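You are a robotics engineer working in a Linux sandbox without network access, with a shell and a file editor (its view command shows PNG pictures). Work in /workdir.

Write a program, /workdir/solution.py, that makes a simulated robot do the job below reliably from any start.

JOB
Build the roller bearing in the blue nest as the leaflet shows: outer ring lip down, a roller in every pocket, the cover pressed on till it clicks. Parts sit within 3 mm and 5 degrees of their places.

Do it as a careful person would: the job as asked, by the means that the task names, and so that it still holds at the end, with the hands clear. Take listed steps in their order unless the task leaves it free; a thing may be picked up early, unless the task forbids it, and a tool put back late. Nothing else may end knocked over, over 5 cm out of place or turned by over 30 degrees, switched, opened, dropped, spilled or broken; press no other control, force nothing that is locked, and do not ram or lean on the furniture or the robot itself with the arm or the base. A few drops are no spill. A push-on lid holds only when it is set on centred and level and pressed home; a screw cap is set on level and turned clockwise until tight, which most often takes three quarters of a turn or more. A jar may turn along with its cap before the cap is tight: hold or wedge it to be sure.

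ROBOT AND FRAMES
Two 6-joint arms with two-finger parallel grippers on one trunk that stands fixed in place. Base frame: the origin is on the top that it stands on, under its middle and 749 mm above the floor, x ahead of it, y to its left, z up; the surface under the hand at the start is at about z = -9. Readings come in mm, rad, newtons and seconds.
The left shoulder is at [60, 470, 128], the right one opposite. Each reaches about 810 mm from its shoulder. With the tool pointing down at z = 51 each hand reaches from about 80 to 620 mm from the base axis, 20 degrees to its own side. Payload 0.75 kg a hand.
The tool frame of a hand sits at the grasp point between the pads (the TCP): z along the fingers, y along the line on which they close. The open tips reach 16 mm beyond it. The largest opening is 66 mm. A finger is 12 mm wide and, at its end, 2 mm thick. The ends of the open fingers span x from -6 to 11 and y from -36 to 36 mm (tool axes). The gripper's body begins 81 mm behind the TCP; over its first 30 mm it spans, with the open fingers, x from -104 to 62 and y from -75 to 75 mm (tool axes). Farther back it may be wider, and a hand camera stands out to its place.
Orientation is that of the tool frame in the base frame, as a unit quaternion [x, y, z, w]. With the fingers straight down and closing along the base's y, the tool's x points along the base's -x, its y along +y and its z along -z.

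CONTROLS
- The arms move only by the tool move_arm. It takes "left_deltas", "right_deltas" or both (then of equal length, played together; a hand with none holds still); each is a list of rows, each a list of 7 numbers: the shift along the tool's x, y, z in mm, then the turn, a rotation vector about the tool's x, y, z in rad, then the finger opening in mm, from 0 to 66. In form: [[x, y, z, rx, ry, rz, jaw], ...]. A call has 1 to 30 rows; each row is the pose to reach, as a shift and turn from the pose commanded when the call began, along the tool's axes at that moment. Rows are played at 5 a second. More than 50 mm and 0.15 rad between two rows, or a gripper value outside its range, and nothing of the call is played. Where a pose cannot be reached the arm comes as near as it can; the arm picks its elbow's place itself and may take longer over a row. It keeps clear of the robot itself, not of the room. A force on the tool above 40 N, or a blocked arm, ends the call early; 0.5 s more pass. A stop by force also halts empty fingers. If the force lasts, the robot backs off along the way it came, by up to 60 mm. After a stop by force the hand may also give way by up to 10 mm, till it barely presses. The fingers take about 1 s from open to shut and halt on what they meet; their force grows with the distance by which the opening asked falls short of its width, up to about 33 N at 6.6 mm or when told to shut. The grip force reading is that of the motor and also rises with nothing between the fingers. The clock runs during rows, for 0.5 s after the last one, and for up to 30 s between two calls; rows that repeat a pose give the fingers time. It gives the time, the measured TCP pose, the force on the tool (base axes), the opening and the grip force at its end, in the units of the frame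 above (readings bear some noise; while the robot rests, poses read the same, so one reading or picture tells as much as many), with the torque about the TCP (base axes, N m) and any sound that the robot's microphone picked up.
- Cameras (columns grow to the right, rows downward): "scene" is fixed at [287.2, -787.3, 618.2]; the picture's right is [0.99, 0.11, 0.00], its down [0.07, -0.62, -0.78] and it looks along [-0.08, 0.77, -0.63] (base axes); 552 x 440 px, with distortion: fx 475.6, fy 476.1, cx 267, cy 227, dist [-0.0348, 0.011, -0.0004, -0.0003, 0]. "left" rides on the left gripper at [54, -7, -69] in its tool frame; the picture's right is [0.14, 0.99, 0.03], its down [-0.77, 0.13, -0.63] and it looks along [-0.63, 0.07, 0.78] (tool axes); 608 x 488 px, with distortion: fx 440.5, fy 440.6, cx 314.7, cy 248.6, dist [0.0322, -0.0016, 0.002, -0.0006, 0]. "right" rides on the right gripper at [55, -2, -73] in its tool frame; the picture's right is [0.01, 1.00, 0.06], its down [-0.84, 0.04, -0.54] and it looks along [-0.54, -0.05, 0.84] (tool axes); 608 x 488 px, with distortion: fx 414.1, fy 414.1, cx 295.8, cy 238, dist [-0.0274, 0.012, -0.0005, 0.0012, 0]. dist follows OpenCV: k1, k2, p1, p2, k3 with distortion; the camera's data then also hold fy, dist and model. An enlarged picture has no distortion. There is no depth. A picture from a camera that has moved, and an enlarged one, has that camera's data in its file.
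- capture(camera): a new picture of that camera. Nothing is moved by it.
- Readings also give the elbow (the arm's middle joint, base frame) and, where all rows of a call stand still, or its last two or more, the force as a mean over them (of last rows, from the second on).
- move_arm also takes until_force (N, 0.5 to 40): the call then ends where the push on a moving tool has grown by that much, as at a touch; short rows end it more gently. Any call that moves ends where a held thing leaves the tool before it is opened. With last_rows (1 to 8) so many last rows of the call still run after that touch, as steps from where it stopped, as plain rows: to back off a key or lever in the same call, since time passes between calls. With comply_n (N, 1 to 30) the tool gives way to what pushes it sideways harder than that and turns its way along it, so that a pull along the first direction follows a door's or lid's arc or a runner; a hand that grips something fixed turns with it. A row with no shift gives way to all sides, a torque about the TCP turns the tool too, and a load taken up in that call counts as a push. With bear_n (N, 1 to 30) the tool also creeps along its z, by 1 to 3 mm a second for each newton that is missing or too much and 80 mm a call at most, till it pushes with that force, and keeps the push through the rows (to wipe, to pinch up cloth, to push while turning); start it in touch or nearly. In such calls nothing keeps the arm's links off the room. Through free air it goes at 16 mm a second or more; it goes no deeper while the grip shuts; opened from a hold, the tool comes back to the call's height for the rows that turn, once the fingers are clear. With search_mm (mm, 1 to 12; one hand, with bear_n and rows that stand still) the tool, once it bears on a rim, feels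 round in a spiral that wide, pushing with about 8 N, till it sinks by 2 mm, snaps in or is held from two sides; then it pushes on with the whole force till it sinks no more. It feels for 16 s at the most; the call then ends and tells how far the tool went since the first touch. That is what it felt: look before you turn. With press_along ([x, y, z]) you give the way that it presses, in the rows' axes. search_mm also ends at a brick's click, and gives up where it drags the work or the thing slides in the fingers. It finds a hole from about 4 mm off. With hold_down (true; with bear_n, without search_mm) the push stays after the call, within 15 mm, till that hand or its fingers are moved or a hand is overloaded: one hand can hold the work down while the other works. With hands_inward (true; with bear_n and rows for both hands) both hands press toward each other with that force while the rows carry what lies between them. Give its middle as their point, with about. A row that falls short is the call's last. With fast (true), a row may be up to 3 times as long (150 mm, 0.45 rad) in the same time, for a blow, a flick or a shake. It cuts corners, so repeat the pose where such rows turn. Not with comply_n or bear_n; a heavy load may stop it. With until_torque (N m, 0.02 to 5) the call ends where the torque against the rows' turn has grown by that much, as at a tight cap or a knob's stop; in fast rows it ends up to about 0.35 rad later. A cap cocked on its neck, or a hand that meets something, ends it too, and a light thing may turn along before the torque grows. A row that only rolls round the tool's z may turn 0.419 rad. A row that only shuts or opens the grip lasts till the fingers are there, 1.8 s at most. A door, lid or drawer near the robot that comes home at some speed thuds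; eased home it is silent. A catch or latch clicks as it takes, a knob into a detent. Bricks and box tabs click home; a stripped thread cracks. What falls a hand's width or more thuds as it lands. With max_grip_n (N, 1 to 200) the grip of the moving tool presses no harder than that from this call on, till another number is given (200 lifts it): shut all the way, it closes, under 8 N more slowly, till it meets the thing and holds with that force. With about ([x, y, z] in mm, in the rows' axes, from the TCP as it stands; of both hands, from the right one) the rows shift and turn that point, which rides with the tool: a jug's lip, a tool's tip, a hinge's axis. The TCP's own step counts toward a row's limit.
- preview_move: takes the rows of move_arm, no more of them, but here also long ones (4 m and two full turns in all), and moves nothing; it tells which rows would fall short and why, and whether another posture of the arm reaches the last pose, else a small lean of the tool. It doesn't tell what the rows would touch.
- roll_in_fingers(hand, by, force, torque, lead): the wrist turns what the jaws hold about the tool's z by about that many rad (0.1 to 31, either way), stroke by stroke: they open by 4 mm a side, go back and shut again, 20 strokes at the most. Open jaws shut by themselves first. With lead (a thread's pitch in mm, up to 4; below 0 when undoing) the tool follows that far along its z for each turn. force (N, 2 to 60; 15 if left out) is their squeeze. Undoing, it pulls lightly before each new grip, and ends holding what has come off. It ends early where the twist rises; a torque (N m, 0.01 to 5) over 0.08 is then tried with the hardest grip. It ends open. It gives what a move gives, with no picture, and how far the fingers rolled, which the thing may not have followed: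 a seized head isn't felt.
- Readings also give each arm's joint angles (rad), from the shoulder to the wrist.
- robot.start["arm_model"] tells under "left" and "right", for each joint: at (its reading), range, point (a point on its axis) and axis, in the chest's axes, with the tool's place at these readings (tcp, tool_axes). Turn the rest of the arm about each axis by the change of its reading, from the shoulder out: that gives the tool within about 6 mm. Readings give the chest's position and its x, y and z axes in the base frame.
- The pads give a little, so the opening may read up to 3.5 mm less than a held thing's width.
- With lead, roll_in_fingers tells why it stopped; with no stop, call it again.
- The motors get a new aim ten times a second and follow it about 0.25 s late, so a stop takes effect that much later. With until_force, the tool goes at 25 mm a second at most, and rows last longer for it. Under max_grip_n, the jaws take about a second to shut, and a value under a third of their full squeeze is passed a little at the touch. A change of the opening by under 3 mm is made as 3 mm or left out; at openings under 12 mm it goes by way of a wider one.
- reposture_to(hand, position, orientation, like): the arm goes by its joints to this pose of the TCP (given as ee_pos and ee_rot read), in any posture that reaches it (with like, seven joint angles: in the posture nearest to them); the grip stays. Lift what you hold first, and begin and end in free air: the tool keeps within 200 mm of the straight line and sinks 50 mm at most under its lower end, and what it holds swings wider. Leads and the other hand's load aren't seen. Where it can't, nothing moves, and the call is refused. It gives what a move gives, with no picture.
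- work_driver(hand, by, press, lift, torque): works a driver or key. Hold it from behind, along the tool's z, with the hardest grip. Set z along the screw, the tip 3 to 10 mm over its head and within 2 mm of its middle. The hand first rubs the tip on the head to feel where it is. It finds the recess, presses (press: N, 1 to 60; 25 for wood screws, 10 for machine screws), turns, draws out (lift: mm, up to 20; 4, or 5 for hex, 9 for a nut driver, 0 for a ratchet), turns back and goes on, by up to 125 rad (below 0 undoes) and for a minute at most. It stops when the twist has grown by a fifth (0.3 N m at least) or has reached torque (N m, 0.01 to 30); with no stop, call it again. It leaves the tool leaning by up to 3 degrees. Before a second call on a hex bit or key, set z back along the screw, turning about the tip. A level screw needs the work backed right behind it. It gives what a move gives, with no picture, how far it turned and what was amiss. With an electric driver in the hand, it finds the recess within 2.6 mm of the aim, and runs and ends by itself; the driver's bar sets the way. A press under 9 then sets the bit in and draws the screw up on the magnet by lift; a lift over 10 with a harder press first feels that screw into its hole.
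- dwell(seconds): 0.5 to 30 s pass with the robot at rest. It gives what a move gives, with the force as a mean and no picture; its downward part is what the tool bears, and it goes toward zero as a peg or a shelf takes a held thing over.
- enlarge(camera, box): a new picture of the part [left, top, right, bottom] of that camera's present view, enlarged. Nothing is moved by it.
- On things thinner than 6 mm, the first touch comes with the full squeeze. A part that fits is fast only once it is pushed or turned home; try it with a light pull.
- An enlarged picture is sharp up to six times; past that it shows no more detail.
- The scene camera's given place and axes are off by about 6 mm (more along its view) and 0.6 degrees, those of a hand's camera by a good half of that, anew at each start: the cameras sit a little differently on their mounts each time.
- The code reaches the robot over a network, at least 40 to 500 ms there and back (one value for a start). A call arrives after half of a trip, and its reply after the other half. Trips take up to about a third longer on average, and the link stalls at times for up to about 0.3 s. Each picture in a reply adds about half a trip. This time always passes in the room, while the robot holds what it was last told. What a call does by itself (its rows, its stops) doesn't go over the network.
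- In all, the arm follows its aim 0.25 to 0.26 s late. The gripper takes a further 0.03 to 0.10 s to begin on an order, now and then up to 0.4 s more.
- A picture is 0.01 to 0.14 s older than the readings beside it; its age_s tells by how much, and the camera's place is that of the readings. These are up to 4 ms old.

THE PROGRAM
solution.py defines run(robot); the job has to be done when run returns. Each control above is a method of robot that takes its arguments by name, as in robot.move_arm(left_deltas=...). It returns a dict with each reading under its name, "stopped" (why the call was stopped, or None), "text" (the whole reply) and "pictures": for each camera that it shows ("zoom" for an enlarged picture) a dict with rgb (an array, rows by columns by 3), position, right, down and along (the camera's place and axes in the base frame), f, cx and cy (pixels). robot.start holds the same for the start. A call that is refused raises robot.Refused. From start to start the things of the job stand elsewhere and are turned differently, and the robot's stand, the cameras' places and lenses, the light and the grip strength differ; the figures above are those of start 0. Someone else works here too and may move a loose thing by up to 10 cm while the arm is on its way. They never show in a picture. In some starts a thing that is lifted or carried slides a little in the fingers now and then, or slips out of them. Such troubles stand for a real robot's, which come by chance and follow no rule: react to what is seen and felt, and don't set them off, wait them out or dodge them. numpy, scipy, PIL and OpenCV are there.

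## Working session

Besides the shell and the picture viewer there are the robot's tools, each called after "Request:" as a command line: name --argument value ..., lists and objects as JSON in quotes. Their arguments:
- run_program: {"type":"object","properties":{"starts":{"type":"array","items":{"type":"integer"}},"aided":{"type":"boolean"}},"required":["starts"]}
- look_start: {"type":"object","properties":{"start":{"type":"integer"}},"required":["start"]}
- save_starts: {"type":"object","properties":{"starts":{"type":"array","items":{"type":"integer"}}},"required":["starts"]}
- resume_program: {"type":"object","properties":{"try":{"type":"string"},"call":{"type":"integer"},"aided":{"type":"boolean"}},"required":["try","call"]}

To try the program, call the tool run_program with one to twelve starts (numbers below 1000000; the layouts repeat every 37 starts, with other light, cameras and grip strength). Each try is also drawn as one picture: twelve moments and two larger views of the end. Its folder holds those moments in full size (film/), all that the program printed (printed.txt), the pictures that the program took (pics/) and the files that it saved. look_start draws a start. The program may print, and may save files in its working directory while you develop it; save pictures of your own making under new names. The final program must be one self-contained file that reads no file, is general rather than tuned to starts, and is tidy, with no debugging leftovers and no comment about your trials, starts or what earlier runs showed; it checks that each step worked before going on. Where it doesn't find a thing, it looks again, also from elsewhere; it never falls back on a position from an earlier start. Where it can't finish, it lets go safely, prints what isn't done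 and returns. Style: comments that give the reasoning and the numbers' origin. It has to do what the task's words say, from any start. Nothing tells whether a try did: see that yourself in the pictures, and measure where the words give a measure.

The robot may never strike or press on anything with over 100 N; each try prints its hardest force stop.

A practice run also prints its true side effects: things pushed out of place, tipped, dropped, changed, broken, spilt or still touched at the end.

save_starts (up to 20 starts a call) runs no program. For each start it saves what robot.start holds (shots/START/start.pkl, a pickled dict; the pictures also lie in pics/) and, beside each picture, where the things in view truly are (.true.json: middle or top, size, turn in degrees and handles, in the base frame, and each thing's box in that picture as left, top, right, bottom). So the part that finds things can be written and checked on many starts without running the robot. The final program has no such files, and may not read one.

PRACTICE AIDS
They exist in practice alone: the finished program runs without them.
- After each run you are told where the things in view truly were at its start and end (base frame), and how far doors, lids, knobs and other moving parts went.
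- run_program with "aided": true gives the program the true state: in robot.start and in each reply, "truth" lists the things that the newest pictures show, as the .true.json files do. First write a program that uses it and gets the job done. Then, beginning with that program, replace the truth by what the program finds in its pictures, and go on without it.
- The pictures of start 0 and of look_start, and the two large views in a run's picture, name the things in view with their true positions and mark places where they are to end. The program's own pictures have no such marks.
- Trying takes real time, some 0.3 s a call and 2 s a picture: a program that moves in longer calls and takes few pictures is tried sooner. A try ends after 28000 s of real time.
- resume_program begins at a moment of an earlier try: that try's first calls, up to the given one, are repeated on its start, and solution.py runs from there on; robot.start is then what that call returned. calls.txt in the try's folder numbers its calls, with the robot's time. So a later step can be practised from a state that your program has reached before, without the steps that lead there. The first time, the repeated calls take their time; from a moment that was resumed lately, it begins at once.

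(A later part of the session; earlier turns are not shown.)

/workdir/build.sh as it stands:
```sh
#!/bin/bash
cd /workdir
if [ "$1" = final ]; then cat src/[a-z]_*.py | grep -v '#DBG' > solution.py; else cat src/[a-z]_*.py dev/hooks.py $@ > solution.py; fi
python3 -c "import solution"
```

Request:
run_program --starts '[1007,1014,1016,1017,1018,1019,1020,1022,1024,1025]'

```text
start 1007: the program ran to its end; ended at 808 s after 460 calls; force stops 0; side effects: none; picture: runs/036_start1007/film.png
truly, at the start (base frame, mm): outer ring middle [384.0, 25.0, 14.0], turned 18.0 degrees; brass cage middle [205.0, 442.0, 12.0], turned 47.0 degrees; bearing roller middle [330.0, 199.0, 11.0], turned -156.0 degrees; bearing roller middle [285.0, -79.0, 11.0], turned 62.0 degrees; bearing roller middle [355.0, -154.0, 11.0], turned 21.0 degrees; bearing roller middle [457.0, -20.0, 11.0], turned -57.0 degrees; bearing roller middle [447.0, -271.0, 11.0], turned -19.0 degrees; bearing roller middle [24.0, -117.0, 11.0], turned 126.0 degrees; bearing roller middle [115.0, -28.0, 11.0], turned 145.0 degrees; bearing roller middle [204.0, -90.0, 11.0], turned -23.0 degrees; bearing roller middle [130.0, -139.0, 11.0], turned 76.0 degrees; inner ring middle [207.0, 162.0, 14.0], turned -17.0 degrees; brass cage cover middle [348.0, 308.0, 13.0], turned -57.0 degrees; roller holder middle [266.0, -227.0, 7.0], turned -85.0 degrees; leaflet middle [607.0, 21.0, 132.0], turned -85.0 degrees; wooden rest middle [346.0, 309.0, 5.0], turned -67.0 degrees
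truly, at the end (base frame, mm): outer ring middle [246.0, 23.0, 25.0], turned -60.0 degrees; brass cage middle [247.0, 23.0, 23.0], turned 96.0 degrees; bearing roller middle [243.0, 57.0, 25.0], turned -176.0 degrees; bearing roller middle [230.0, -6.0, 25.0], turned 78.0 degrees; bearing roller middle [269.0, -2.0, 25.0], turned 34.0 degrees; bearing roller middle [216.0, 9.0, 25.0], turned -27.0 degrees; bearing roller middle [213.0, 30.0, 25.0], turned 30.0 degrees; bearing roller middle [264.0, 52.0, 25.0], turned 156.0 degrees; bearing roller middle [280.0, 16.0, 25.0], turned 133.0 degrees; bearing roller middle [224.0, 48.0, 25.0], turned 127.0 degrees; bearing roller middle [250.0, -11.0, 25.0], turned -28.0 degrees; bearing roller middle [278.0, 36.0, 25.0], turned 49.0 degrees; inner ring middle [246.0, 23.0, 25.0], turned -14.0 degrees; brass cage cover middle [247.0, 23.0, 38.0], turned -38.0 degrees; wooden rest middle [346.0, 309.0, 5.0], turned -66.0 degrees; roller holder middle [266.0, -227.0, 7.0], turned -85.0 degrees
The bearing is built.
fitted 14 click True circles 2 presses 0 stops 0

start 1014: the program ran to its end; ended at 924 s after 489 calls; force stops 0; side effects: none; picture: runs/036_start1014/film.png
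truly, at the start (base frame, mm): outer ring middle [452.0, 201.0, 12.0], turned -32.0 degrees; brass cage middle [181.0, 180.0, 10.0], turned 14.0 degrees; bearing roller middle [450.0, -332.0, 8.0], turned 63.0 degrees; bearing roller middle [457.0, -179.0, 8.0], turned 4.0 degrees; bearing roller middle [443.0, -398.0, 8.0], turned -175.0 degrees; bearing roller middle [469.0, 55.0, 8.0], turned -11.0 degrees; bearing roller middle [487.0, -15.0, 8.0], turned -83.0 degrees; bearing roller middle [470.0, -57.0, 8.0], turned 14.0 degrees; bearing roller middle [397.0, 78.0, 8.0], turned 146.0 degrees; bearing roller middle [417.0, -22.0, 8.0], turned 115.0 degrees; bearing roller middle [100.0, -45.0, 8.0], turned 178.0 degrees; inner ring middle [323.0, 240.0, 12.0], turned 15.0 degrees; brass cage cover middle [357.0, 381.0, 10.0], turned -58.0 degrees; roller holder middle [298.0, -208.0, 4.0], turned -88.0 degrees; leaflet middle [636.0, 38.0, 132.0], turned -88.0 degrees; wooden rest middle [355.0, 384.0, 2.0], turned -51.0 degrees
truly, at the end (base frame, mm): outer ring middle [286.0, 35.0, 23.0], turned -78.0 degrees; brass cage middle [286.0, 35.0, 21.0], turned 29.0 degrees; bearing roller middle [252.0, 39.0, 22.0], turned 113.0 degrees; bearing roller middle [272.0, 4.0, 22.0], turned 31.0 degrees; bearing roller middle [321.0, 31.0, 22.0], turned -124.0 degrees; bearing roller middle [261.0, 59.0, 22.0], turned -34.0 degrees; bearing roller middle [256.0, 18.0, 22.0], turned -53.0 degrees; bearing roller middle [293.0, 1.0, 22.0], turned 29.0 degrees; bearing roller middle [301.0, 66.0, 22.0], turned 136.0 degrees; bearing roller middle [312.0, 12.0, 22.0], turned -9.0 degrees; bearing roller middle [316.0, 52.0, 22.0], turned 145.0 degrees; bearing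 roller middle [280.0, 69.0, 22.0], turned 164.0 degrees; inner ring middle [286.0, 35.0, 23.0], turned 7.0 degrees; brass cage cover middle [286.0, 35.0, 36.0], turned -57.0 degrees; wooden rest middle [355.0, 384.0, 2.0], turned -52.0 degrees; roller holder middle [298.0, -208.0, 4.0], turned -88.0 degrees
The bearing is built.
fitted 14 click True circles 2 presses 0 stops 0
 56 the roller is not where it was seen

start 1016: the program ran to its end; ended at 952 s after 546 calls; force stops 0; side effects: none; picture: runs/036_start1016/film.png
truly, at the start (base frame, mm): outer ring middle [182.0, 225.0, 10.0], turned -114.0 degrees; brass cage middle [446.0, -86.0, 8.0], turned -2.0 degrees; bearing roller middle [124.0, -239.0, 6.0], turned -163.0 degrees; bearing roller middle [317.0, -87.0, 6.0], turned 71.0 degrees; bearing roller middle [428.0, -176.0, 6.0], turned -53.0 degrees; bearing roller middle [191.0, -156.0, 6.0], turned -137.0 degrees; bearing roller middle [170.0, -277.0, 6.0], turned 19.0 degrees; bearing roller middle [292.0, -28.0, 18.0], turned -58.0 degrees; bearing roller middle [278.0, 20.0, 18.0], turned -32.0 degrees; bearing roller middle [291.0, 145.0, 6.0], turned 42.0 degrees; bearing roller middle [387.0, -20.0, 2.0], turned 84.0 degrees; bearing roller middle [401.0, -237.0, 6.0], turned 112.0 degrees; inner ring middle [140.0, 33.0, 10.0], turned -51.0 degrees; brass cage cover middle [389.0, 328.0, 9.0], turned 129.0 degrees; roller holder middle [303.0, -240.0, 2.0], turned 95.0 degrees; wooden rest middle [384.0, 330.0, 1.0], turned -87.0 degrees
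truly, at the end (base frame, mm): outer ring middle [294.0, 15.0, 22.0], turned -79.0 degrees; brass cage middle [295.0, 15.0, 20.0], turned 14.0 degrees; bearing roller middle [314.0, -16.0, 21.0], turned -173.0 degrees; bearing roller middle [330.0, 24.0, 21.0], turned 79.0 degrees; bearing roller middle [271.0, -13.0, 21.0], turned -36.0 degrees; bearing roller middle [328.0, 1.0, 21.0], turned -148.0 degrees; bearing roller middle [259.0, 6.0, 21.0], turned 23.0 degrees; bearing roller middle [297.0, 51.0, 21.0], turned -21.0 degrees; bearing roller middle [261.0, 29.0, 21.0], turned 45.0 degrees; bearing roller middle [318.0, 42.0, 21.0], turned -29.0 degrees; bearing roller middle [292.0, -21.0, 21.0], turned 147.0 degrees; inner ring middle [295.0, 15.0, 22.0], turned -32.0 degrees; brass cage cover middle [295.0, 15.0, 36.0], turned 106.0 degrees; wooden rest middle [384.0, 330.0, 1.0], turned -87.0 degrees; roller holder middle [303.0, -240.0, 2.0], turned 95.0 degrees
The bearing is built.
fitted 14 click True circles 5 presses 0 stops 0
 61 the cage is not where it was seen

start 1017: the program ran to its end; ended at 734 s after 457 calls; force stops 0; side effects: none; picture: runs/036_start1017/film.png
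truly, at the start (base frame, mm): outer ring middle [76.0, 168.0, 9.0], turned 115.0 degrees; brass cage middle [474.0, 244.0, 7.0], turned 98.0 degrees; bearing roller middle [359.0, 9.0, 5.0], turned 126.0 degrees; bearing roller middle [371.0, 68.0, 5.0], turned 32.0 degrees; bearing roller middle [354.0, -45.0, 5.0], turned 36.0 degrees; bearing roller middle [277.0, -362.0, 5.0], turned 46.0 degrees; bearing roller middle [437.0, -210.0, 5.0], turned -77.0 degrees; bearing roller middle [91.0, 61.0, 5.0], turned -147.0 degrees; bearing roller middle [344.0, -111.0, 5.0], turned -13.0 degrees; bearing roller middle [118.0, -210.0, 5.0], turned -174.0 degrees; bearing roller middle [131.0, -55.0, 5.0], turned 93.0 degrees; inner ring middle [197.0, 335.0, 9.0], turned 136.0 degrees; brass cage cover middle [362.0, 261.0, 7.0], turned 110.0 degrees; roller holder middle [272.0, -210.0, 1.0], turned -85.0 degrees; wooden rest middle [363.0, 265.0, -1.0], turned -89.0 degrees; leaflet middle [613.0, 1.0, 118.0], turned -89.0 degrees
truly, at the end (base frame, mm): outer ring middle [241.0, 38.0, 20.0], turned 129.0 degrees; brass cage middle [241.0, 38.0, 18.0], turned 61.0 degrees; bearing roller middle [237.0, 73.0, 20.0], turned 128.0 degrees; bearing roller middle [217.0, 64.0, 20.0], turned 15.0 degrees; bearing roller middle [224.0, 7.0, 20.0], turned 53.0 degrees; bearing roller middle [265.0, 12.0, 20.0], turned 77.0 degrees; bearing roller middle [209.0, 23.0, 20.0], turned -32.0 degrees; bearing roller middle [258.0, 69.0, 20.0], turned 117.0 degrees; bearing roller middle [275.0, 31.0, 20.0], turned 73.0 degrees; bearing roller middle [245.0, 3.0, 20.0], turned -5.0 degrees; bearing roller middle [273.0, 52.0, 20.0], turned 179.0 degrees; bearing roller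 middle [206.0, 44.0, 20.0], turned 126.0 degrees; inner ring middle [240.0, 38.0, 20.0], turned 115.0 degrees; brass cage cover middle [241.0, 38.0, 34.0], turned 125.0 degrees; wooden rest middle [363.0, 265.0, -1.0], turned -89.0 degrees; roller holder middle [272.0, -210.0, 1.0], turned -85.0 degrees
The bearing is built.
fitted 14 click True circles 0 presses 0 stops 0

start 1018: the program ran to its end; ended at 793 s after 463 calls; force stops 0; side effects: none; picture: runs/036_start1018/film.png
truly, at the start (base frame, mm): outer ring middle [268.0, 236.0, 11.0], turned -78.0 degrees; brass cage middle [307.0, 479.0, 8.0], turned -10.0 degrees; bearing roller middle [230.0, 98.0, 7.0], turned -138.0 degrees; bearing roller middle [428.0, -240.0, 7.0], turned -116.0 degrees; bearing roller middle [408.0, -84.0, 7.0], turned -70.0 degrees; bearing roller middle [143.0, -138.0, 7.0], turned 61.0 degrees; bearing roller middle [164.0, -7.0, 7.0], turned -166.0 degrees; bearing roller middle [406.0, 191.0, 7.0], turned 98.0 degrees; bearing roller middle [468.0, 140.0, 7.0], turned -145.0 degrees; bearing roller middle [250.0, -10.0, 11.0], turned -77.0 degrees; bearing roller middle [448.0, 61.0, 7.0], turned 100.0 degrees; bearing roller middle [457.0, -66.0, 7.0], turned -66.0 degrees; inner ring middle [474.0, 252.0, 11.0], turned 168.0 degrees; brass cage cover middle [480.0, 376.0, 8.0], turned 96.0 degrees; roller holder middle [303.0, -178.0, 3.0], turned -93.0 degrees; leaflet middle [625.0, -101.0, 135.0], turned -91.0 degrees
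truly, at the end (base frame, mm): outer ring middle [306.0, 72.0, 23.0], turned -81.0 degrees; brass cage middle [307.0, 71.0, 20.0], turned -63.0 degrees; bearing roller middle [339.0, 55.0, 22.0], turned 175.0 degrees; bearing roller middle [323.0, 39.0, 22.0], turned -80.0 degrees; bearing roller middle [272.0, 66.0, 22.0], turned -59.0 degrees; bearing roller middle [301.0, 36.0, 22.0], turned 48.0 degrees; bearing roller middle [291.0, 104.0, 22.0], turned -163.0 degrees; bearing roller middle [332.0, 96.0, 22.0], turned 87.0 degrees; bearing roller middle [275.0, 88.0, 22.0], turned -164.0 degrees; bearing roller middle [313.0, 107.0, 22.0], turned -74.0 degrees; bearing roller middle [342.0, 76.0, 22.0], turned 103.0 degrees; bearing roller middle [281.0, 46.0, 22.0], turned -51.0 degrees; inner ring middle [307.0, 72.0, 23.0], turned 137.0 degrees; brass cage cover middle [307.0, 71.0, 36.0], turned 149.0 degrees; wooden rest middle [480.0, 379.0, 1.0], turned -102.0 degrees; roller holder middle [303.0, -178.0, 3.0], turned -93.0 degrees
The bearing is built.
fitted 14 click True circles 0 presses 1 stops 0

start 1019: the program ran to its end; ended at 916 s after 549 calls; force stops 0; side effects: none; picture: runs/036_start1019/film.png
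truly, at the start (base frame, mm): outer ring middle [140.0, 78.0, 7.0], turned -59.0 degrees; brass cage middle [132.0, 224.0, 5.0], turned -61.0 degrees; bearing roller middle [199.0, -275.0, 3.0], turned 137.0 degrees; bearing roller middle [378.0, -178.0, -1.0], turned 58.0 degrees; bearing roller middle [442.0, -157.0, 3.0], turned 116.0 degrees; bearing roller middle [185.0, -236.0, 3.0], turned 90.0 degrees; bearing roller middle [211.0, -179.0, -1.0], turned -92.0 degrees; bearing roller middle [379.0, 4.0, 3.0], turned 90.0 degrees; bearing roller middle [318.0, -163.0, 15.0], turned 178.0 degrees; bearing roller middle [395.0, -151.0, 3.0], turned -114.0 degrees; bearing roller middle [451.0, -304.0, 3.0], turned -79.0 degrees; bearing roller middle [388.0, -203.0, 3.0], turned 32.0 degrees; inner ring middle [412.0, -60.0, 7.0], turned 146.0 degrees; brass cage cover middle [371.0, 240.0, 5.0], turned 50.0 degrees; roller holder middle [312.0, -339.0, -1.0], turned -87.0 degrees; wooden rest middle [368.0, 240.0, -3.0], turned -130.0 degrees
truly, at the end (base frame, mm): outer ring middle [283.0, -97.0, 19.0], turned -44.0 degrees; brass cage middle [283.0, -97.0, 16.0], turned -45.0 degrees; bearing roller middle [258.0, -72.0, 18.0], turned 143.0 degrees; bearing roller middle [315.0, -81.0, 18.0], turned -15.0 degrees; bearing roller middle [289.0, -132.0, 18.0], turned 105.0 degrees; bearing roller middle [248.0, -92.0, 18.0], turned 95.0 degrees; bearing roller middle [299.0, -65.0, 18.0], turned 75.0 degrees; bearing roller middle [267.0, -129.0, 18.0], turned 97.0 degrees; bearing roller middle [277.0, -62.0, 18.0], turned -173.0 degrees; bearing roller middle [251.0, -114.0, 18.0], turned -99.0 degrees; bearing roller middle [318.0, -102.0, 18.0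], turned -84.0 degrees; bearing roller middle [309.0, -122.0, 18.0], turned 101.0 degrees; inner ring middle [283.0, -97.0, 19.0], turned 142.0 degrees; brass cage cover middle [283.0, -97.0, 32.0], turned -53.0 degrees; roller holder middle [312.0, -339.0, -1.0], turned -87.0 degrees; wooden rest middle [367.0, 239.0, -3.0], turned -131.0 degrees
The bearing is built.
fitted 14 click True circles 2 presses 1 stops 0
 56 the roller slipped out of the fingers

start 1020: the program ran to its end; ended at 703 s after 452 calls; force stops 0; side effects: none; picture: runs/036_start1020/film.png
truly, at the start (base frame, mm): outer ring middle [205.0, 235.0, 10.0], turned 94.0 degrees; brass cage middle [185.0, 67.0, 8.0], turned -30.0 degrees; bearing roller middle [97.0, -117.0, 6.0], turned -65.0 degrees; bearing roller middle [460.0, 13.0, 6.0], turned 178.0 degrees; bearing roller middle [423.0, -228.0, 6.0], turned -158.0 degrees; bearing roller middle [359.0, -164.0, 6.0], turned 52.0 degrees; bearing roller middle [446.0, -30.0, 6.0], turned 61.0 degrees; bearing roller middle [379.0, -278.0, 6.0], turned 179.0 degrees; bearing roller middle [175.0, -94.0, 6.0], turned 139.0 degrees; bearing roller middle [496.0, -454.0, 6.0], turned -111.0 degrees; bearing roller middle [459.0, -342.0, 6.0], turned -114.0 degrees; inner ring middle [351.0, 88.0, 10.0], turned -7.0 degrees; brass cage cover middle [468.0, 210.0, 9.0], turned -117.0 degrees; wooden rest middle [472.0, 210.0, 0.0], turned -131.0 degrees; roller holder middle [292.0, -304.0, 2.0], turned -49.0 degrees; leaflet middle [641.0, -145.0, 127.0], turned -97.0 degrees
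truly, at the end (base frame, mm): outer ring middle [306.0, -51.0, 22.0], turned 115.0 degrees; brass cage middle [306.0, -50.0, 19.0], turned -83.0 degrees; bearing roller middle [338.0, -35.0, 21.0], turned -158.0 degrees; bearing roller middle [274.0, -65.0, 21.0], turned -91.0 degrees; bearing roller middle [341.0, -57.0, 21.0], turned -130.0 degrees; bearing roller middle [289.0, -81.0, 21.0], turned 74.0 degrees; bearing roller middle [271.0, -43.0, 21.0], turned 129.0 degrees; inner ring middle [307.0, -50.0, 22.0], turned -25.0 degrees; brass cage cover middle [306.0, -50.0, 35.0], turned 168.0 degrees; roller holder middle [292.0, -304.0, 2.0], turned -49.0 degrees; wooden rest middle [471.0, 210.0, 0.0], turned -131.0 degrees
The bearing is built.
fitted 14 click True circles 0 presses 0 stops 0
 59 the roller is not where it was seen

start 1022: the program ran to its end; ended at 762 s after 516 calls; force stops 0; side effects: none; picture: runs/036_start1022/film.png
truly, at the start (base frame, mm): outer ring middle [369.0, 414.0, 13.0], turned -103.0 degrees; brass cage middle [124.0, 164.0, 11.0], turned -149.0 degrees; bearing roller middle [441.0, -264.0, 9.0], turned 77.0 degrees; bearing roller middle [285.0, 43.0, 21.0], turned -113.0 degrees; bearing roller middle [179.0, -188.0, 9.0], turned -23.0 degrees; bearing roller middle [371.0, -232.0, 9.0], turned 126.0 degrees; bearing roller middle [119.0, -224.0, 9.0], turned -139.0 degrees; bearing roller middle [215.0, -366.0, 9.0], turned 155.0 degrees; bearing roller middle [153.0, 51.0, 9.0], turned -11.0 degrees; bearing roller middle [339.0, 101.0, 21.0], turned -131.0 degrees; bearing roller middle [220.0, 16.0, 21.0], turned 105.0 degrees; bearing roller middle [435.0, -141.0, 9.0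], turned -69.0 degrees; inner ring middle [441.0, -2.0, 13.0], turned -81.0 degrees; brass cage cover middle [474.0, 252.0, 13.0], turned 75.0 degrees; roller holder middle [268.0, -194.0, 6.0], turned -97.0 degrees; leaflet middle [609.0, -67.0, 127.0], turned -97.0 degrees
truly, at the end (base frame, mm): outer ring middle [287.0, 60.0, 24.0], turned -145.0 degrees; brass cage middle [286.0, 59.0, 22.0], turned -145.0 degrees; bearing roller middle [315.0, 79.0, 24.0], turned 131.0 degrees; bearing roller middle [297.0, 92.0, 24.0], turned -110.0 degrees; bearing roller middle [258.0, 40.0, 24.0], turned -14.0 degrees; bearing roller middle [314.0, 39.0, 24.0], turned 162.0 degrees; bearing roller middle [297.0, 26.0, 24.0], turned -144.0 degrees; bearing roller middle [275.0, 27.0, 24.0], turned 173.0 degrees; bearing roller middle [252.0, 60.0, 24.0], turned 146.0 degrees; bearing roller middle [321.0, 59.0, 24.0], turned -44.0 degrees; inner ring middle [286.0, 60.0, 24.0], turned -84.0 degrees; brass cage cover middle [286.0, 59.0, 37.0], turned 99.0 degrees; roller holder middle [268.0, -194.0, 6.0], turned -97.0 degrees; wooden rest middle [475.0, 250.0, 4.0], turned -104.0 degrees
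The bearing is built.
fitted 14 click True circles 0 presses 1 stops 0
 57 the cage slipped out of the fingers

start 1024: the program ran to its end; ended at 900 s after 524 calls; force stops 0; side effects: none; picture: runs/036_start1024/film.png
truly, at the start (base frame, mm): brass cage middle [252.0, 141.0, 7.0], turned -154.0 degrees; bearing roller middle [319.0, 2.0, 17.0], turned -154.0 degrees; bearing roller middle [173.0, -12.0, 6.0], turned 12.0 degrees; bearing roller middle [202.0, -428.0, 6.0], turned -138.0 degrees; bearing roller middle [181.0, -105.0, 6.0], turned 158.0 degrees; bearing roller middle [280.0, -113.0, 6.0], turned -142.0 degrees; bearing roller middle [408.0, -140.0, 6.0], turned 110.0 degrees; bearing roller middle [425.0, 60.0, 6.0], turned 12.0 degrees; bearing roller middle [467.0, -135.0, 6.0], turned 115.0 degrees; bearing roller middle [116.0, -215.0, 6.0], turned -39.0 degrees; bearing roller middle [181.0, -57.0, 6.0], turned -57.0 degrees; inner ring middle [441.0, -47.0, 10.0], turned 163.0 degrees; brass cage cover middle [496.0, 265.0, 8.0], turned 93.0 degrees; roller holder middle [333.0, -251.0, 2.0], turned -88.0 degrees; wooden rest middle [492.0, 266.0, 0.0], turned -79.0 degrees; leaflet middle [629.0, -136.0, 137.0], turned -85.0 degrees
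truly, at the end (base frame, mm): outer ring middle [314.0, -1.0, 21.0], turned -4.0 degrees; brass cage middle [314.0, -2.0, 19.0], turned -168.0 degrees; bearing roller middle [297.0, 28.0, 20.0], turned -156.0 degrees; bearing roller middle [317.0, 33.0, 20.0], turned 40.0 degrees; bearing roller middle [347.0, 6.0, 20.0], turned 132.0 degrees; bearing roller middle [331.0, -31.0, 20.0], turned 133.0 degrees; bearing roller middle [283.0, 12.0, 20.0], turned -123.0 degrees; bearing roller middle [292.0, -27.0, 20.0], turned 113.0 degrees; bearing roller middle [337.0, 24.0, 20.0], turned -5.0 degrees; bearing roller middle [281.0, -9.0, 20.0], turned 126.0 degrees; bearing roller middle [311.0, -35.0, 20.0], turned -59.0 degrees; bearing roller middle [344.0, -15.0, 20.0], turned -71.0 degrees; inner ring middle [313.0, -1.0, 21.0], turned 177.0 degrees; brass cage cover middle [314.0, -2.0, 34.0], turned 98.0 degrees; roller holder middle [333.0, -251.0, 2.0], turned -88.0 degrees
The bearing is built.
fitted 14 click True circles 4 presses 0 stops 0

start 1025: the program ran to its end; ended at 814 s after 486 calls; force stops 0; side effects: none; picture: runs/036_start1025/film.png
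truly, at the start (base frame, mm): outer ring middle [391.0, 425.0, 9.0], turned -105.0 degrees; brass cage middle [356.0, 209.0, 7.0], turned -78.0 degrees; bearing roller middle [267.0, 52.0, 17.0], turned -122.0 degrees; bearing roller middle [106.0, -172.0, 5.0], turned -73.0 degrees; bearing roller middle [410.0, -83.0, 5.0], turned 134.0 degrees; bearing roller middle [31.0, -250.0, 5.0], turned -46.0 degrees; bearing roller middle [148.0, -218.0, 5.0], turned -42.0 degrees; bearing roller middle [392.0, 29.0, 5.0], turned -108.0 degrees; bearing roller middle [373.0, -185.0, 5.0], turned 100.0 degrees; bearing roller middle [165.0, 89.0, 5.0], turned 101.0 degrees; bearing roller middle [106.0, 32.0, 5.0], turned 29.0 degrees; bearing roller middle [176.0, -93.0, 5.0], turned -56.0 degrees; inner ring middle [128.0, 262.0, 9.0], turned -27.0 degrees; brass cage cover middle [530.0, 319.0, 8.0], turned -119.0 degrees; roller holder middle [262.0, -174.0, 2.0], turned -96.0 degrees; leaflet middle [573.0, -26.0, 127.0], turned -95.0 degrees
truly, at the end (base frame, mm): outer ring middle [282.0, 70.0, 21.0], turned -163.0 degrees; brass cage middle [281.0, 70.0, 18.0], turned -108.0 degrees; bearing roller middle [270.0, 103.0, 20.0], turned -137.0 degrees; bearing roller middle [253.0, 49.0, 20.0], turned -75.0 degrees; bearing roller middle [292.0, 37.0, 20.0], turned 158.0 degrees; bearing roller middle [310.0, 49.0, 20.0], turned -91.0 degrees; bearing roller middle [247.0, 70.0, 20.0], turned -43.0 degrees; bearing roller middle [253.0, 90.0, 20.0], turned -128.0 degrees; bearing roller middle [316.0, 70.0, 20.0], turned 130.0 degrees; bearing roller middle [310.0, 91.0, 20.0], turned 131.0 degrees; bearing roller middle [292.0, 103.0, 20.0], turned -13.0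 degrees; bearing roller middle [270.0, 37.0, 20.0], turned -46.0 degrees; inner ring middle [282.0, 70.0, 21.0], turned -21.0 degrees; brass cage cover middle [281.0, 70.0, 34.0], turned 123.0 degrees; roller holder middle [262.0, -174.0, 2.0], turned -96.0 degrees; wooden rest middle [527.0, 315.0, 0.0], turned -127.0 degrees
The bearing is built.
fitted 14 click True circles 1 presses 0 stops 0
 94 the inner ring slipped out of the fingers
```

```bash
cd /workdir && cp -r src tmp/src_v6; cat tmp/slips.py | head -20; python3 tmp/slips.py 018 019 020 021 022 023 024 029 034 035 036 2>&1 | cut -c1-150; cat dev/drops.py
```

```text
import sys; sys.path[:0]=['/workdir/dev']
from lib import *
import re
for f in sorted(sum([glob.glob(f'/workdir/runs/{a}*/log.pkl') for a in sys.argv[1:]],[])):
    D=pickle.load(open(f,'rb')); r=Fake(); r.start=D['start']; A={h:Arm(r,h) for h in('left','right')}
    for a,e in zip(A.values(),D['errors']): a.errors=e
    S_=D['sends']; tip=lambda s:carry(A[s[0]].tool_at(s[2]),TIP); tm=lambda s:float(re.search(r'time_s: ([\d.]+)',s[5])[1]); o=[]
    for i,s in enumerate(S_):
        if 'left the tool' in s[5]:
            j=i-1
            while abs(S_[j-1][3]-S_[j][3])<3: j-=1
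            o.append('w%.0f +%.1fs up%.0f side%.0f nest%.0f'%(S_[j][3],tm(s)-tm(S_[j]),tip(s)[2]-tip(S_[j])[2],apart(tip(s),tip(S_[j])),apart(tip(s),D['nest'][:3,3])))
    if o: print(f.split('/')[-2],' | '.join(o))
019_start12 w8 +2.6s up63 side4 nest411 | w8 +16.1s up26 side3 nest420
019_start22 w14 +2.3s up60 side1 nest211 | w12 +1.9s up50 side1 nest343
019_start35 w7 +2.5s up58 side1 nest392
020_start12 w8 +2.2s up62 side5 nest410 | w14 +2.3s up59 side0 nest331 | w54 +2.3s up67 side2 nest157
020_start16 w14 +2.6s up59 side2 nest169 | w14 +4.6s up59 side131 nest35 | w22 +2.4s up48 side1 nest7 | w14 +2.3s up61 side1 nest198 | w14 +2.5s up62 
020_start35 w7 +3.0s up61 side1 nest392 | w14 +5.3s up59 side195 nest35
020_start5 w8 +2.4s up66 side2 nest144
021_start20 w8 +2.2s up71 side4 nest183 | w14 +2.6s up60 side2 nest123
021_start33 w14 +4.1s up59 side84 nest36 | w14 +2.2s up58 side1 nest403
021_start35 w14 +2.4s up59 side1 nest88
021_start6 w14 +2.1s up49 side1 nest45 | w14 +2.1s up58 side2 nest110
021_start7 w13 +2.2s up59 side2 nest134
022_start20 w14 +2.4s up60 side2 nest212
022_start35 w14 +8.8s up69 side155 nest251
022_start7 w51 +2.1s up58 side1 nest153
024_start26 w14 +2.3s up60 side1 nest201
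024_start29 w14 +2.3s up61 side3 nest207 | w14 +2.2s up60 side1 nest273
024_start36 w14 +2.1s up48 side1 nest69
029_start65 w9 +2.5s up58 side1 nest395
029_start68 w8 +2.5s up61 side1 nest296 | w8 +2.5s up61 side1 nest213
029_start72 w14 +2.5s up61 side2 nest96 | w14 +2.6s up60 side2 nest244
036_start1019 w14 +2.2s up48 side1 nest75
036_start1022 w8 +2.2s up59 side2 nest173
036_start1025 w53 +2.1s up57 side1 nest246


# practice only: lets parts fall, to exercise the recovery
import inspect
_send = Arm.send
DR = {}
def send(self, aims, **options):
    if not DR:
        DR['rng'] = rng = np.random.default_rng(int(abs(self.robot.start['left_ee_pos'][0]) * 1000 + self.robot.start['pictures']['left']['rgb'].sum()) % 2 ** 31 + SEED)
        DR['todo'] = [list(d) for d in WANT(rng)]
    names = [f.function for f in inspect.stack(0)[:6]]
    stage = 'lift' if 'rise' in names and 'take' in names and 'settle' not in names else 'travel' if 'travel' in names and 'set_in' in names else None
    for d in DR['todo']:
        if self.part and d[0] == self.part.shape.name and d[1] == stage:
            d[2] -= 1
            if d[2] == 0:
                pts = [carry(self.tool_at(a), self.point) for a in aims]
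                k = next(i for i, p in enumerate(pts) if np.linalg.norm(p - pts[-1]) <= d[3])
                note('DROP', d[0], d[1], d[3], pts[k])
                back = inverse(self.forward(self.aim))
                first = max(k - 20, 0)
                if first:
                    _send(self, aims[:first]); back = inverse(self.forward(self.aim))
                some = (aims + aims[-1:] * 4)[first:k + 4]
                rows = [[*map(float, s[:3, 3]), *map(float, turn_of(s[:3, :3])), float(min(self.width + 8, 66) * (i + first >= k - 1))] for i, s in enumerate(back @ self.forward(a) for a in some)]
                self.read(self.robot.move_arm(**{self.hand + '_deltas': rows})); self.aim = some[-1]
                _send(self, [self.aim] * 3)
                return _send(self, [self.aim] * 3)
    return _send(self, aims, **options)
Arm.send = send
```

```bash
cd /workdir && cat > tmp/want.py <<'EOF'
SEED = 11
WANT = lambda rng: [('roller', 'lift', int(k), float(rng.uniform(2, 14))) for k in (rng.integers(1, 4), rng.integers(4, 7), rng.integers(7, 10))] + [(str(rng.choice(['outer ring', 'cage', 'cover', 'inner ring'])), 'lift', 1, float(rng.uniform(2, 14)))]
EOF
./build.sh dev/drops.py tmp/want.py
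```

```text
(no output)
```

Request:
run_program --starts '[116,123,127,133,135,142,145,146,148,153]'

```text
start 116: the program ran to its end; ended at 1021 s after 575 calls; force stops 0; side effects: none; picture: runs/037_start116/film.png
truly, at the start (base frame, mm): 
truly, at the end (base frame, mm): 
The bearing is built.
fitted 14 click True circles 0 presses 0 stops 0
 59 the roller slipped out of the fingers 
 72 the roller slipped out of the fingers 
 79 the fingers did not close on the roller 
101 the roller slipped out of the fingers 
122 the cover slipped out of the fingers

start 123: the program ran to its end; ended at 946 s after 587 calls; force stops 0; side effects: none; picture: runs/037_start123/film.png
truly, at the start (base frame, mm): 
truly, at the end (base frame, mm): 
The bearing is built.
fitted 14 click True circles 4 presses 0 stops 0
 56 the roller slipped out of the fingers 
 75 the roller slipped out of the fingers 
 88 the roller slipped out of the fingers 
119 the cover slipped out of the fingers

start 127: the program ran to its end; ended at 998 s after 652 calls; force stops 0; side effects: none; picture: runs/037_start127/film.png
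truly, at the start (base frame, mm): 
truly, at the end (base frame, mm): 
The bearing is built.
fitted 14 click True circles 4 presses 0 stops 0
 50 the outer ring slipped out of the fingers 
 57 the outer ring is not where it was seen 
 76 the roller slipped out of the fingers 
 89 the roller slipped out of the fingers 
112 the roller slipped out of the fingers

start 133: the program ran to its end; ended at 1098 s after 582 calls; force stops 0; side effects: none; picture: runs/037_start133/film.png
truly, at the start (base frame, mm): 
truly, at the end (base frame, mm): 
The bearing is built.
fitted 14 click True circles 3 presses 0 stops 0
 53 the cage slipped out of the fingers 
 63 the roller slipped out of the fingers 
 82 the roller slipped out of the fingers 
109 the roller slipped out of the fingers

start 135: the program ran to its end; ended at 1291 s after 638 calls; force stops 0; side effects: none; picture: runs/037_start135/film.png
truly, at the start (base frame, mm): 
truly, at the end (base frame, mm): 
The bearing is built.
fitted 14 click True circles 1 presses 0 stops 0
 53 the cage slipped out of the fingers 
 60 the cage is not where it was seen 
 76 the roller slipped out of the fingers 
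 86 the roller slipped out of the fingers 
105 the roller slipped out of the fingers

start 142: the program ran to its end; ended at 913 s after 571 calls; force stops 0; side effects: none; picture: runs/037_start142/film.png
truly, at the start (base frame, mm): 
truly, at the end (base frame, mm): 
The bearing is built.
fitted 14 click True circles 4 presses 0 stops 0
 53 the cage slipped out of the fingers 
 66 the roller slipped out of the fingers 
 82 the roller slipped out of the fingers 
101 the roller slipped out of the fingers 
108 the fingers did not close on the roller

start 145: the program ran to its end; ended at 1134 s after 612 calls; force stops 0; side effects: none; picture: runs/037_start145/film.png
truly, at the start (base frame, mm): 
truly, at the end (base frame, mm): 
The bearing is built.
fitted 14 click True circles 6 presses 0 stops 0
 60 the roller slipped out of the fingers 
 79 the roller slipped out of the fingers 
 89 the roller slipped out of the fingers 
116 the cover slipped out of the fingers

start 146: the program ran to its end; ended at 1240 s after 700 calls; force stops 0; side effects: none; picture: runs/037_start146/film.png
truly, at the start (base frame, mm): 
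truly, at the end (base frame, mm): 
The bearing is built.
fitted 14 click True circles 1 presses 1 stops 0
 57 the roller slipped out of the fingers 
 76 the roller slipped out of the fingers 
115 the roller slipped out of the fingers 
136 the fingers did not close on the inner ring 
143 the inner ring slipped out of the fingers

start 148: the program ran to its end; ended at 881 s after 551 calls; force stops 0; side effects: none; picture: runs/037_start148/film.png
truly, at the start (base frame, mm): 
truly, at the end (base frame, mm): 
The bearing is built.
fitted 14 click True circles 3 presses 0 stops 0
 62 the roller slipped out of the fingers 
 72 the roller slipped out of the fingers 
 91 the roller slipped out of the fingers 
115 the inner ring slipped out of the fingers

start 153: the program ran to its end; ended at 1060 s after 626 calls; force stops 0; side effects: none; picture: runs/037_start153/film.png
truly, at the start (base frame, mm): 
truly, at the end (base frame, mm): 
The bearing is built.
fitted 14 click True circles 0 presses 0 stops 0
 53 the fingers did not close on the cage 
 69 the roller slipped out of the fingers 
 82 the roller slipped out of the fingers 
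 98 the roller slipped out of the fingers 
108 the lying roller slipped out of the fingers 
137 the inner ring slipped out of the fingers
```

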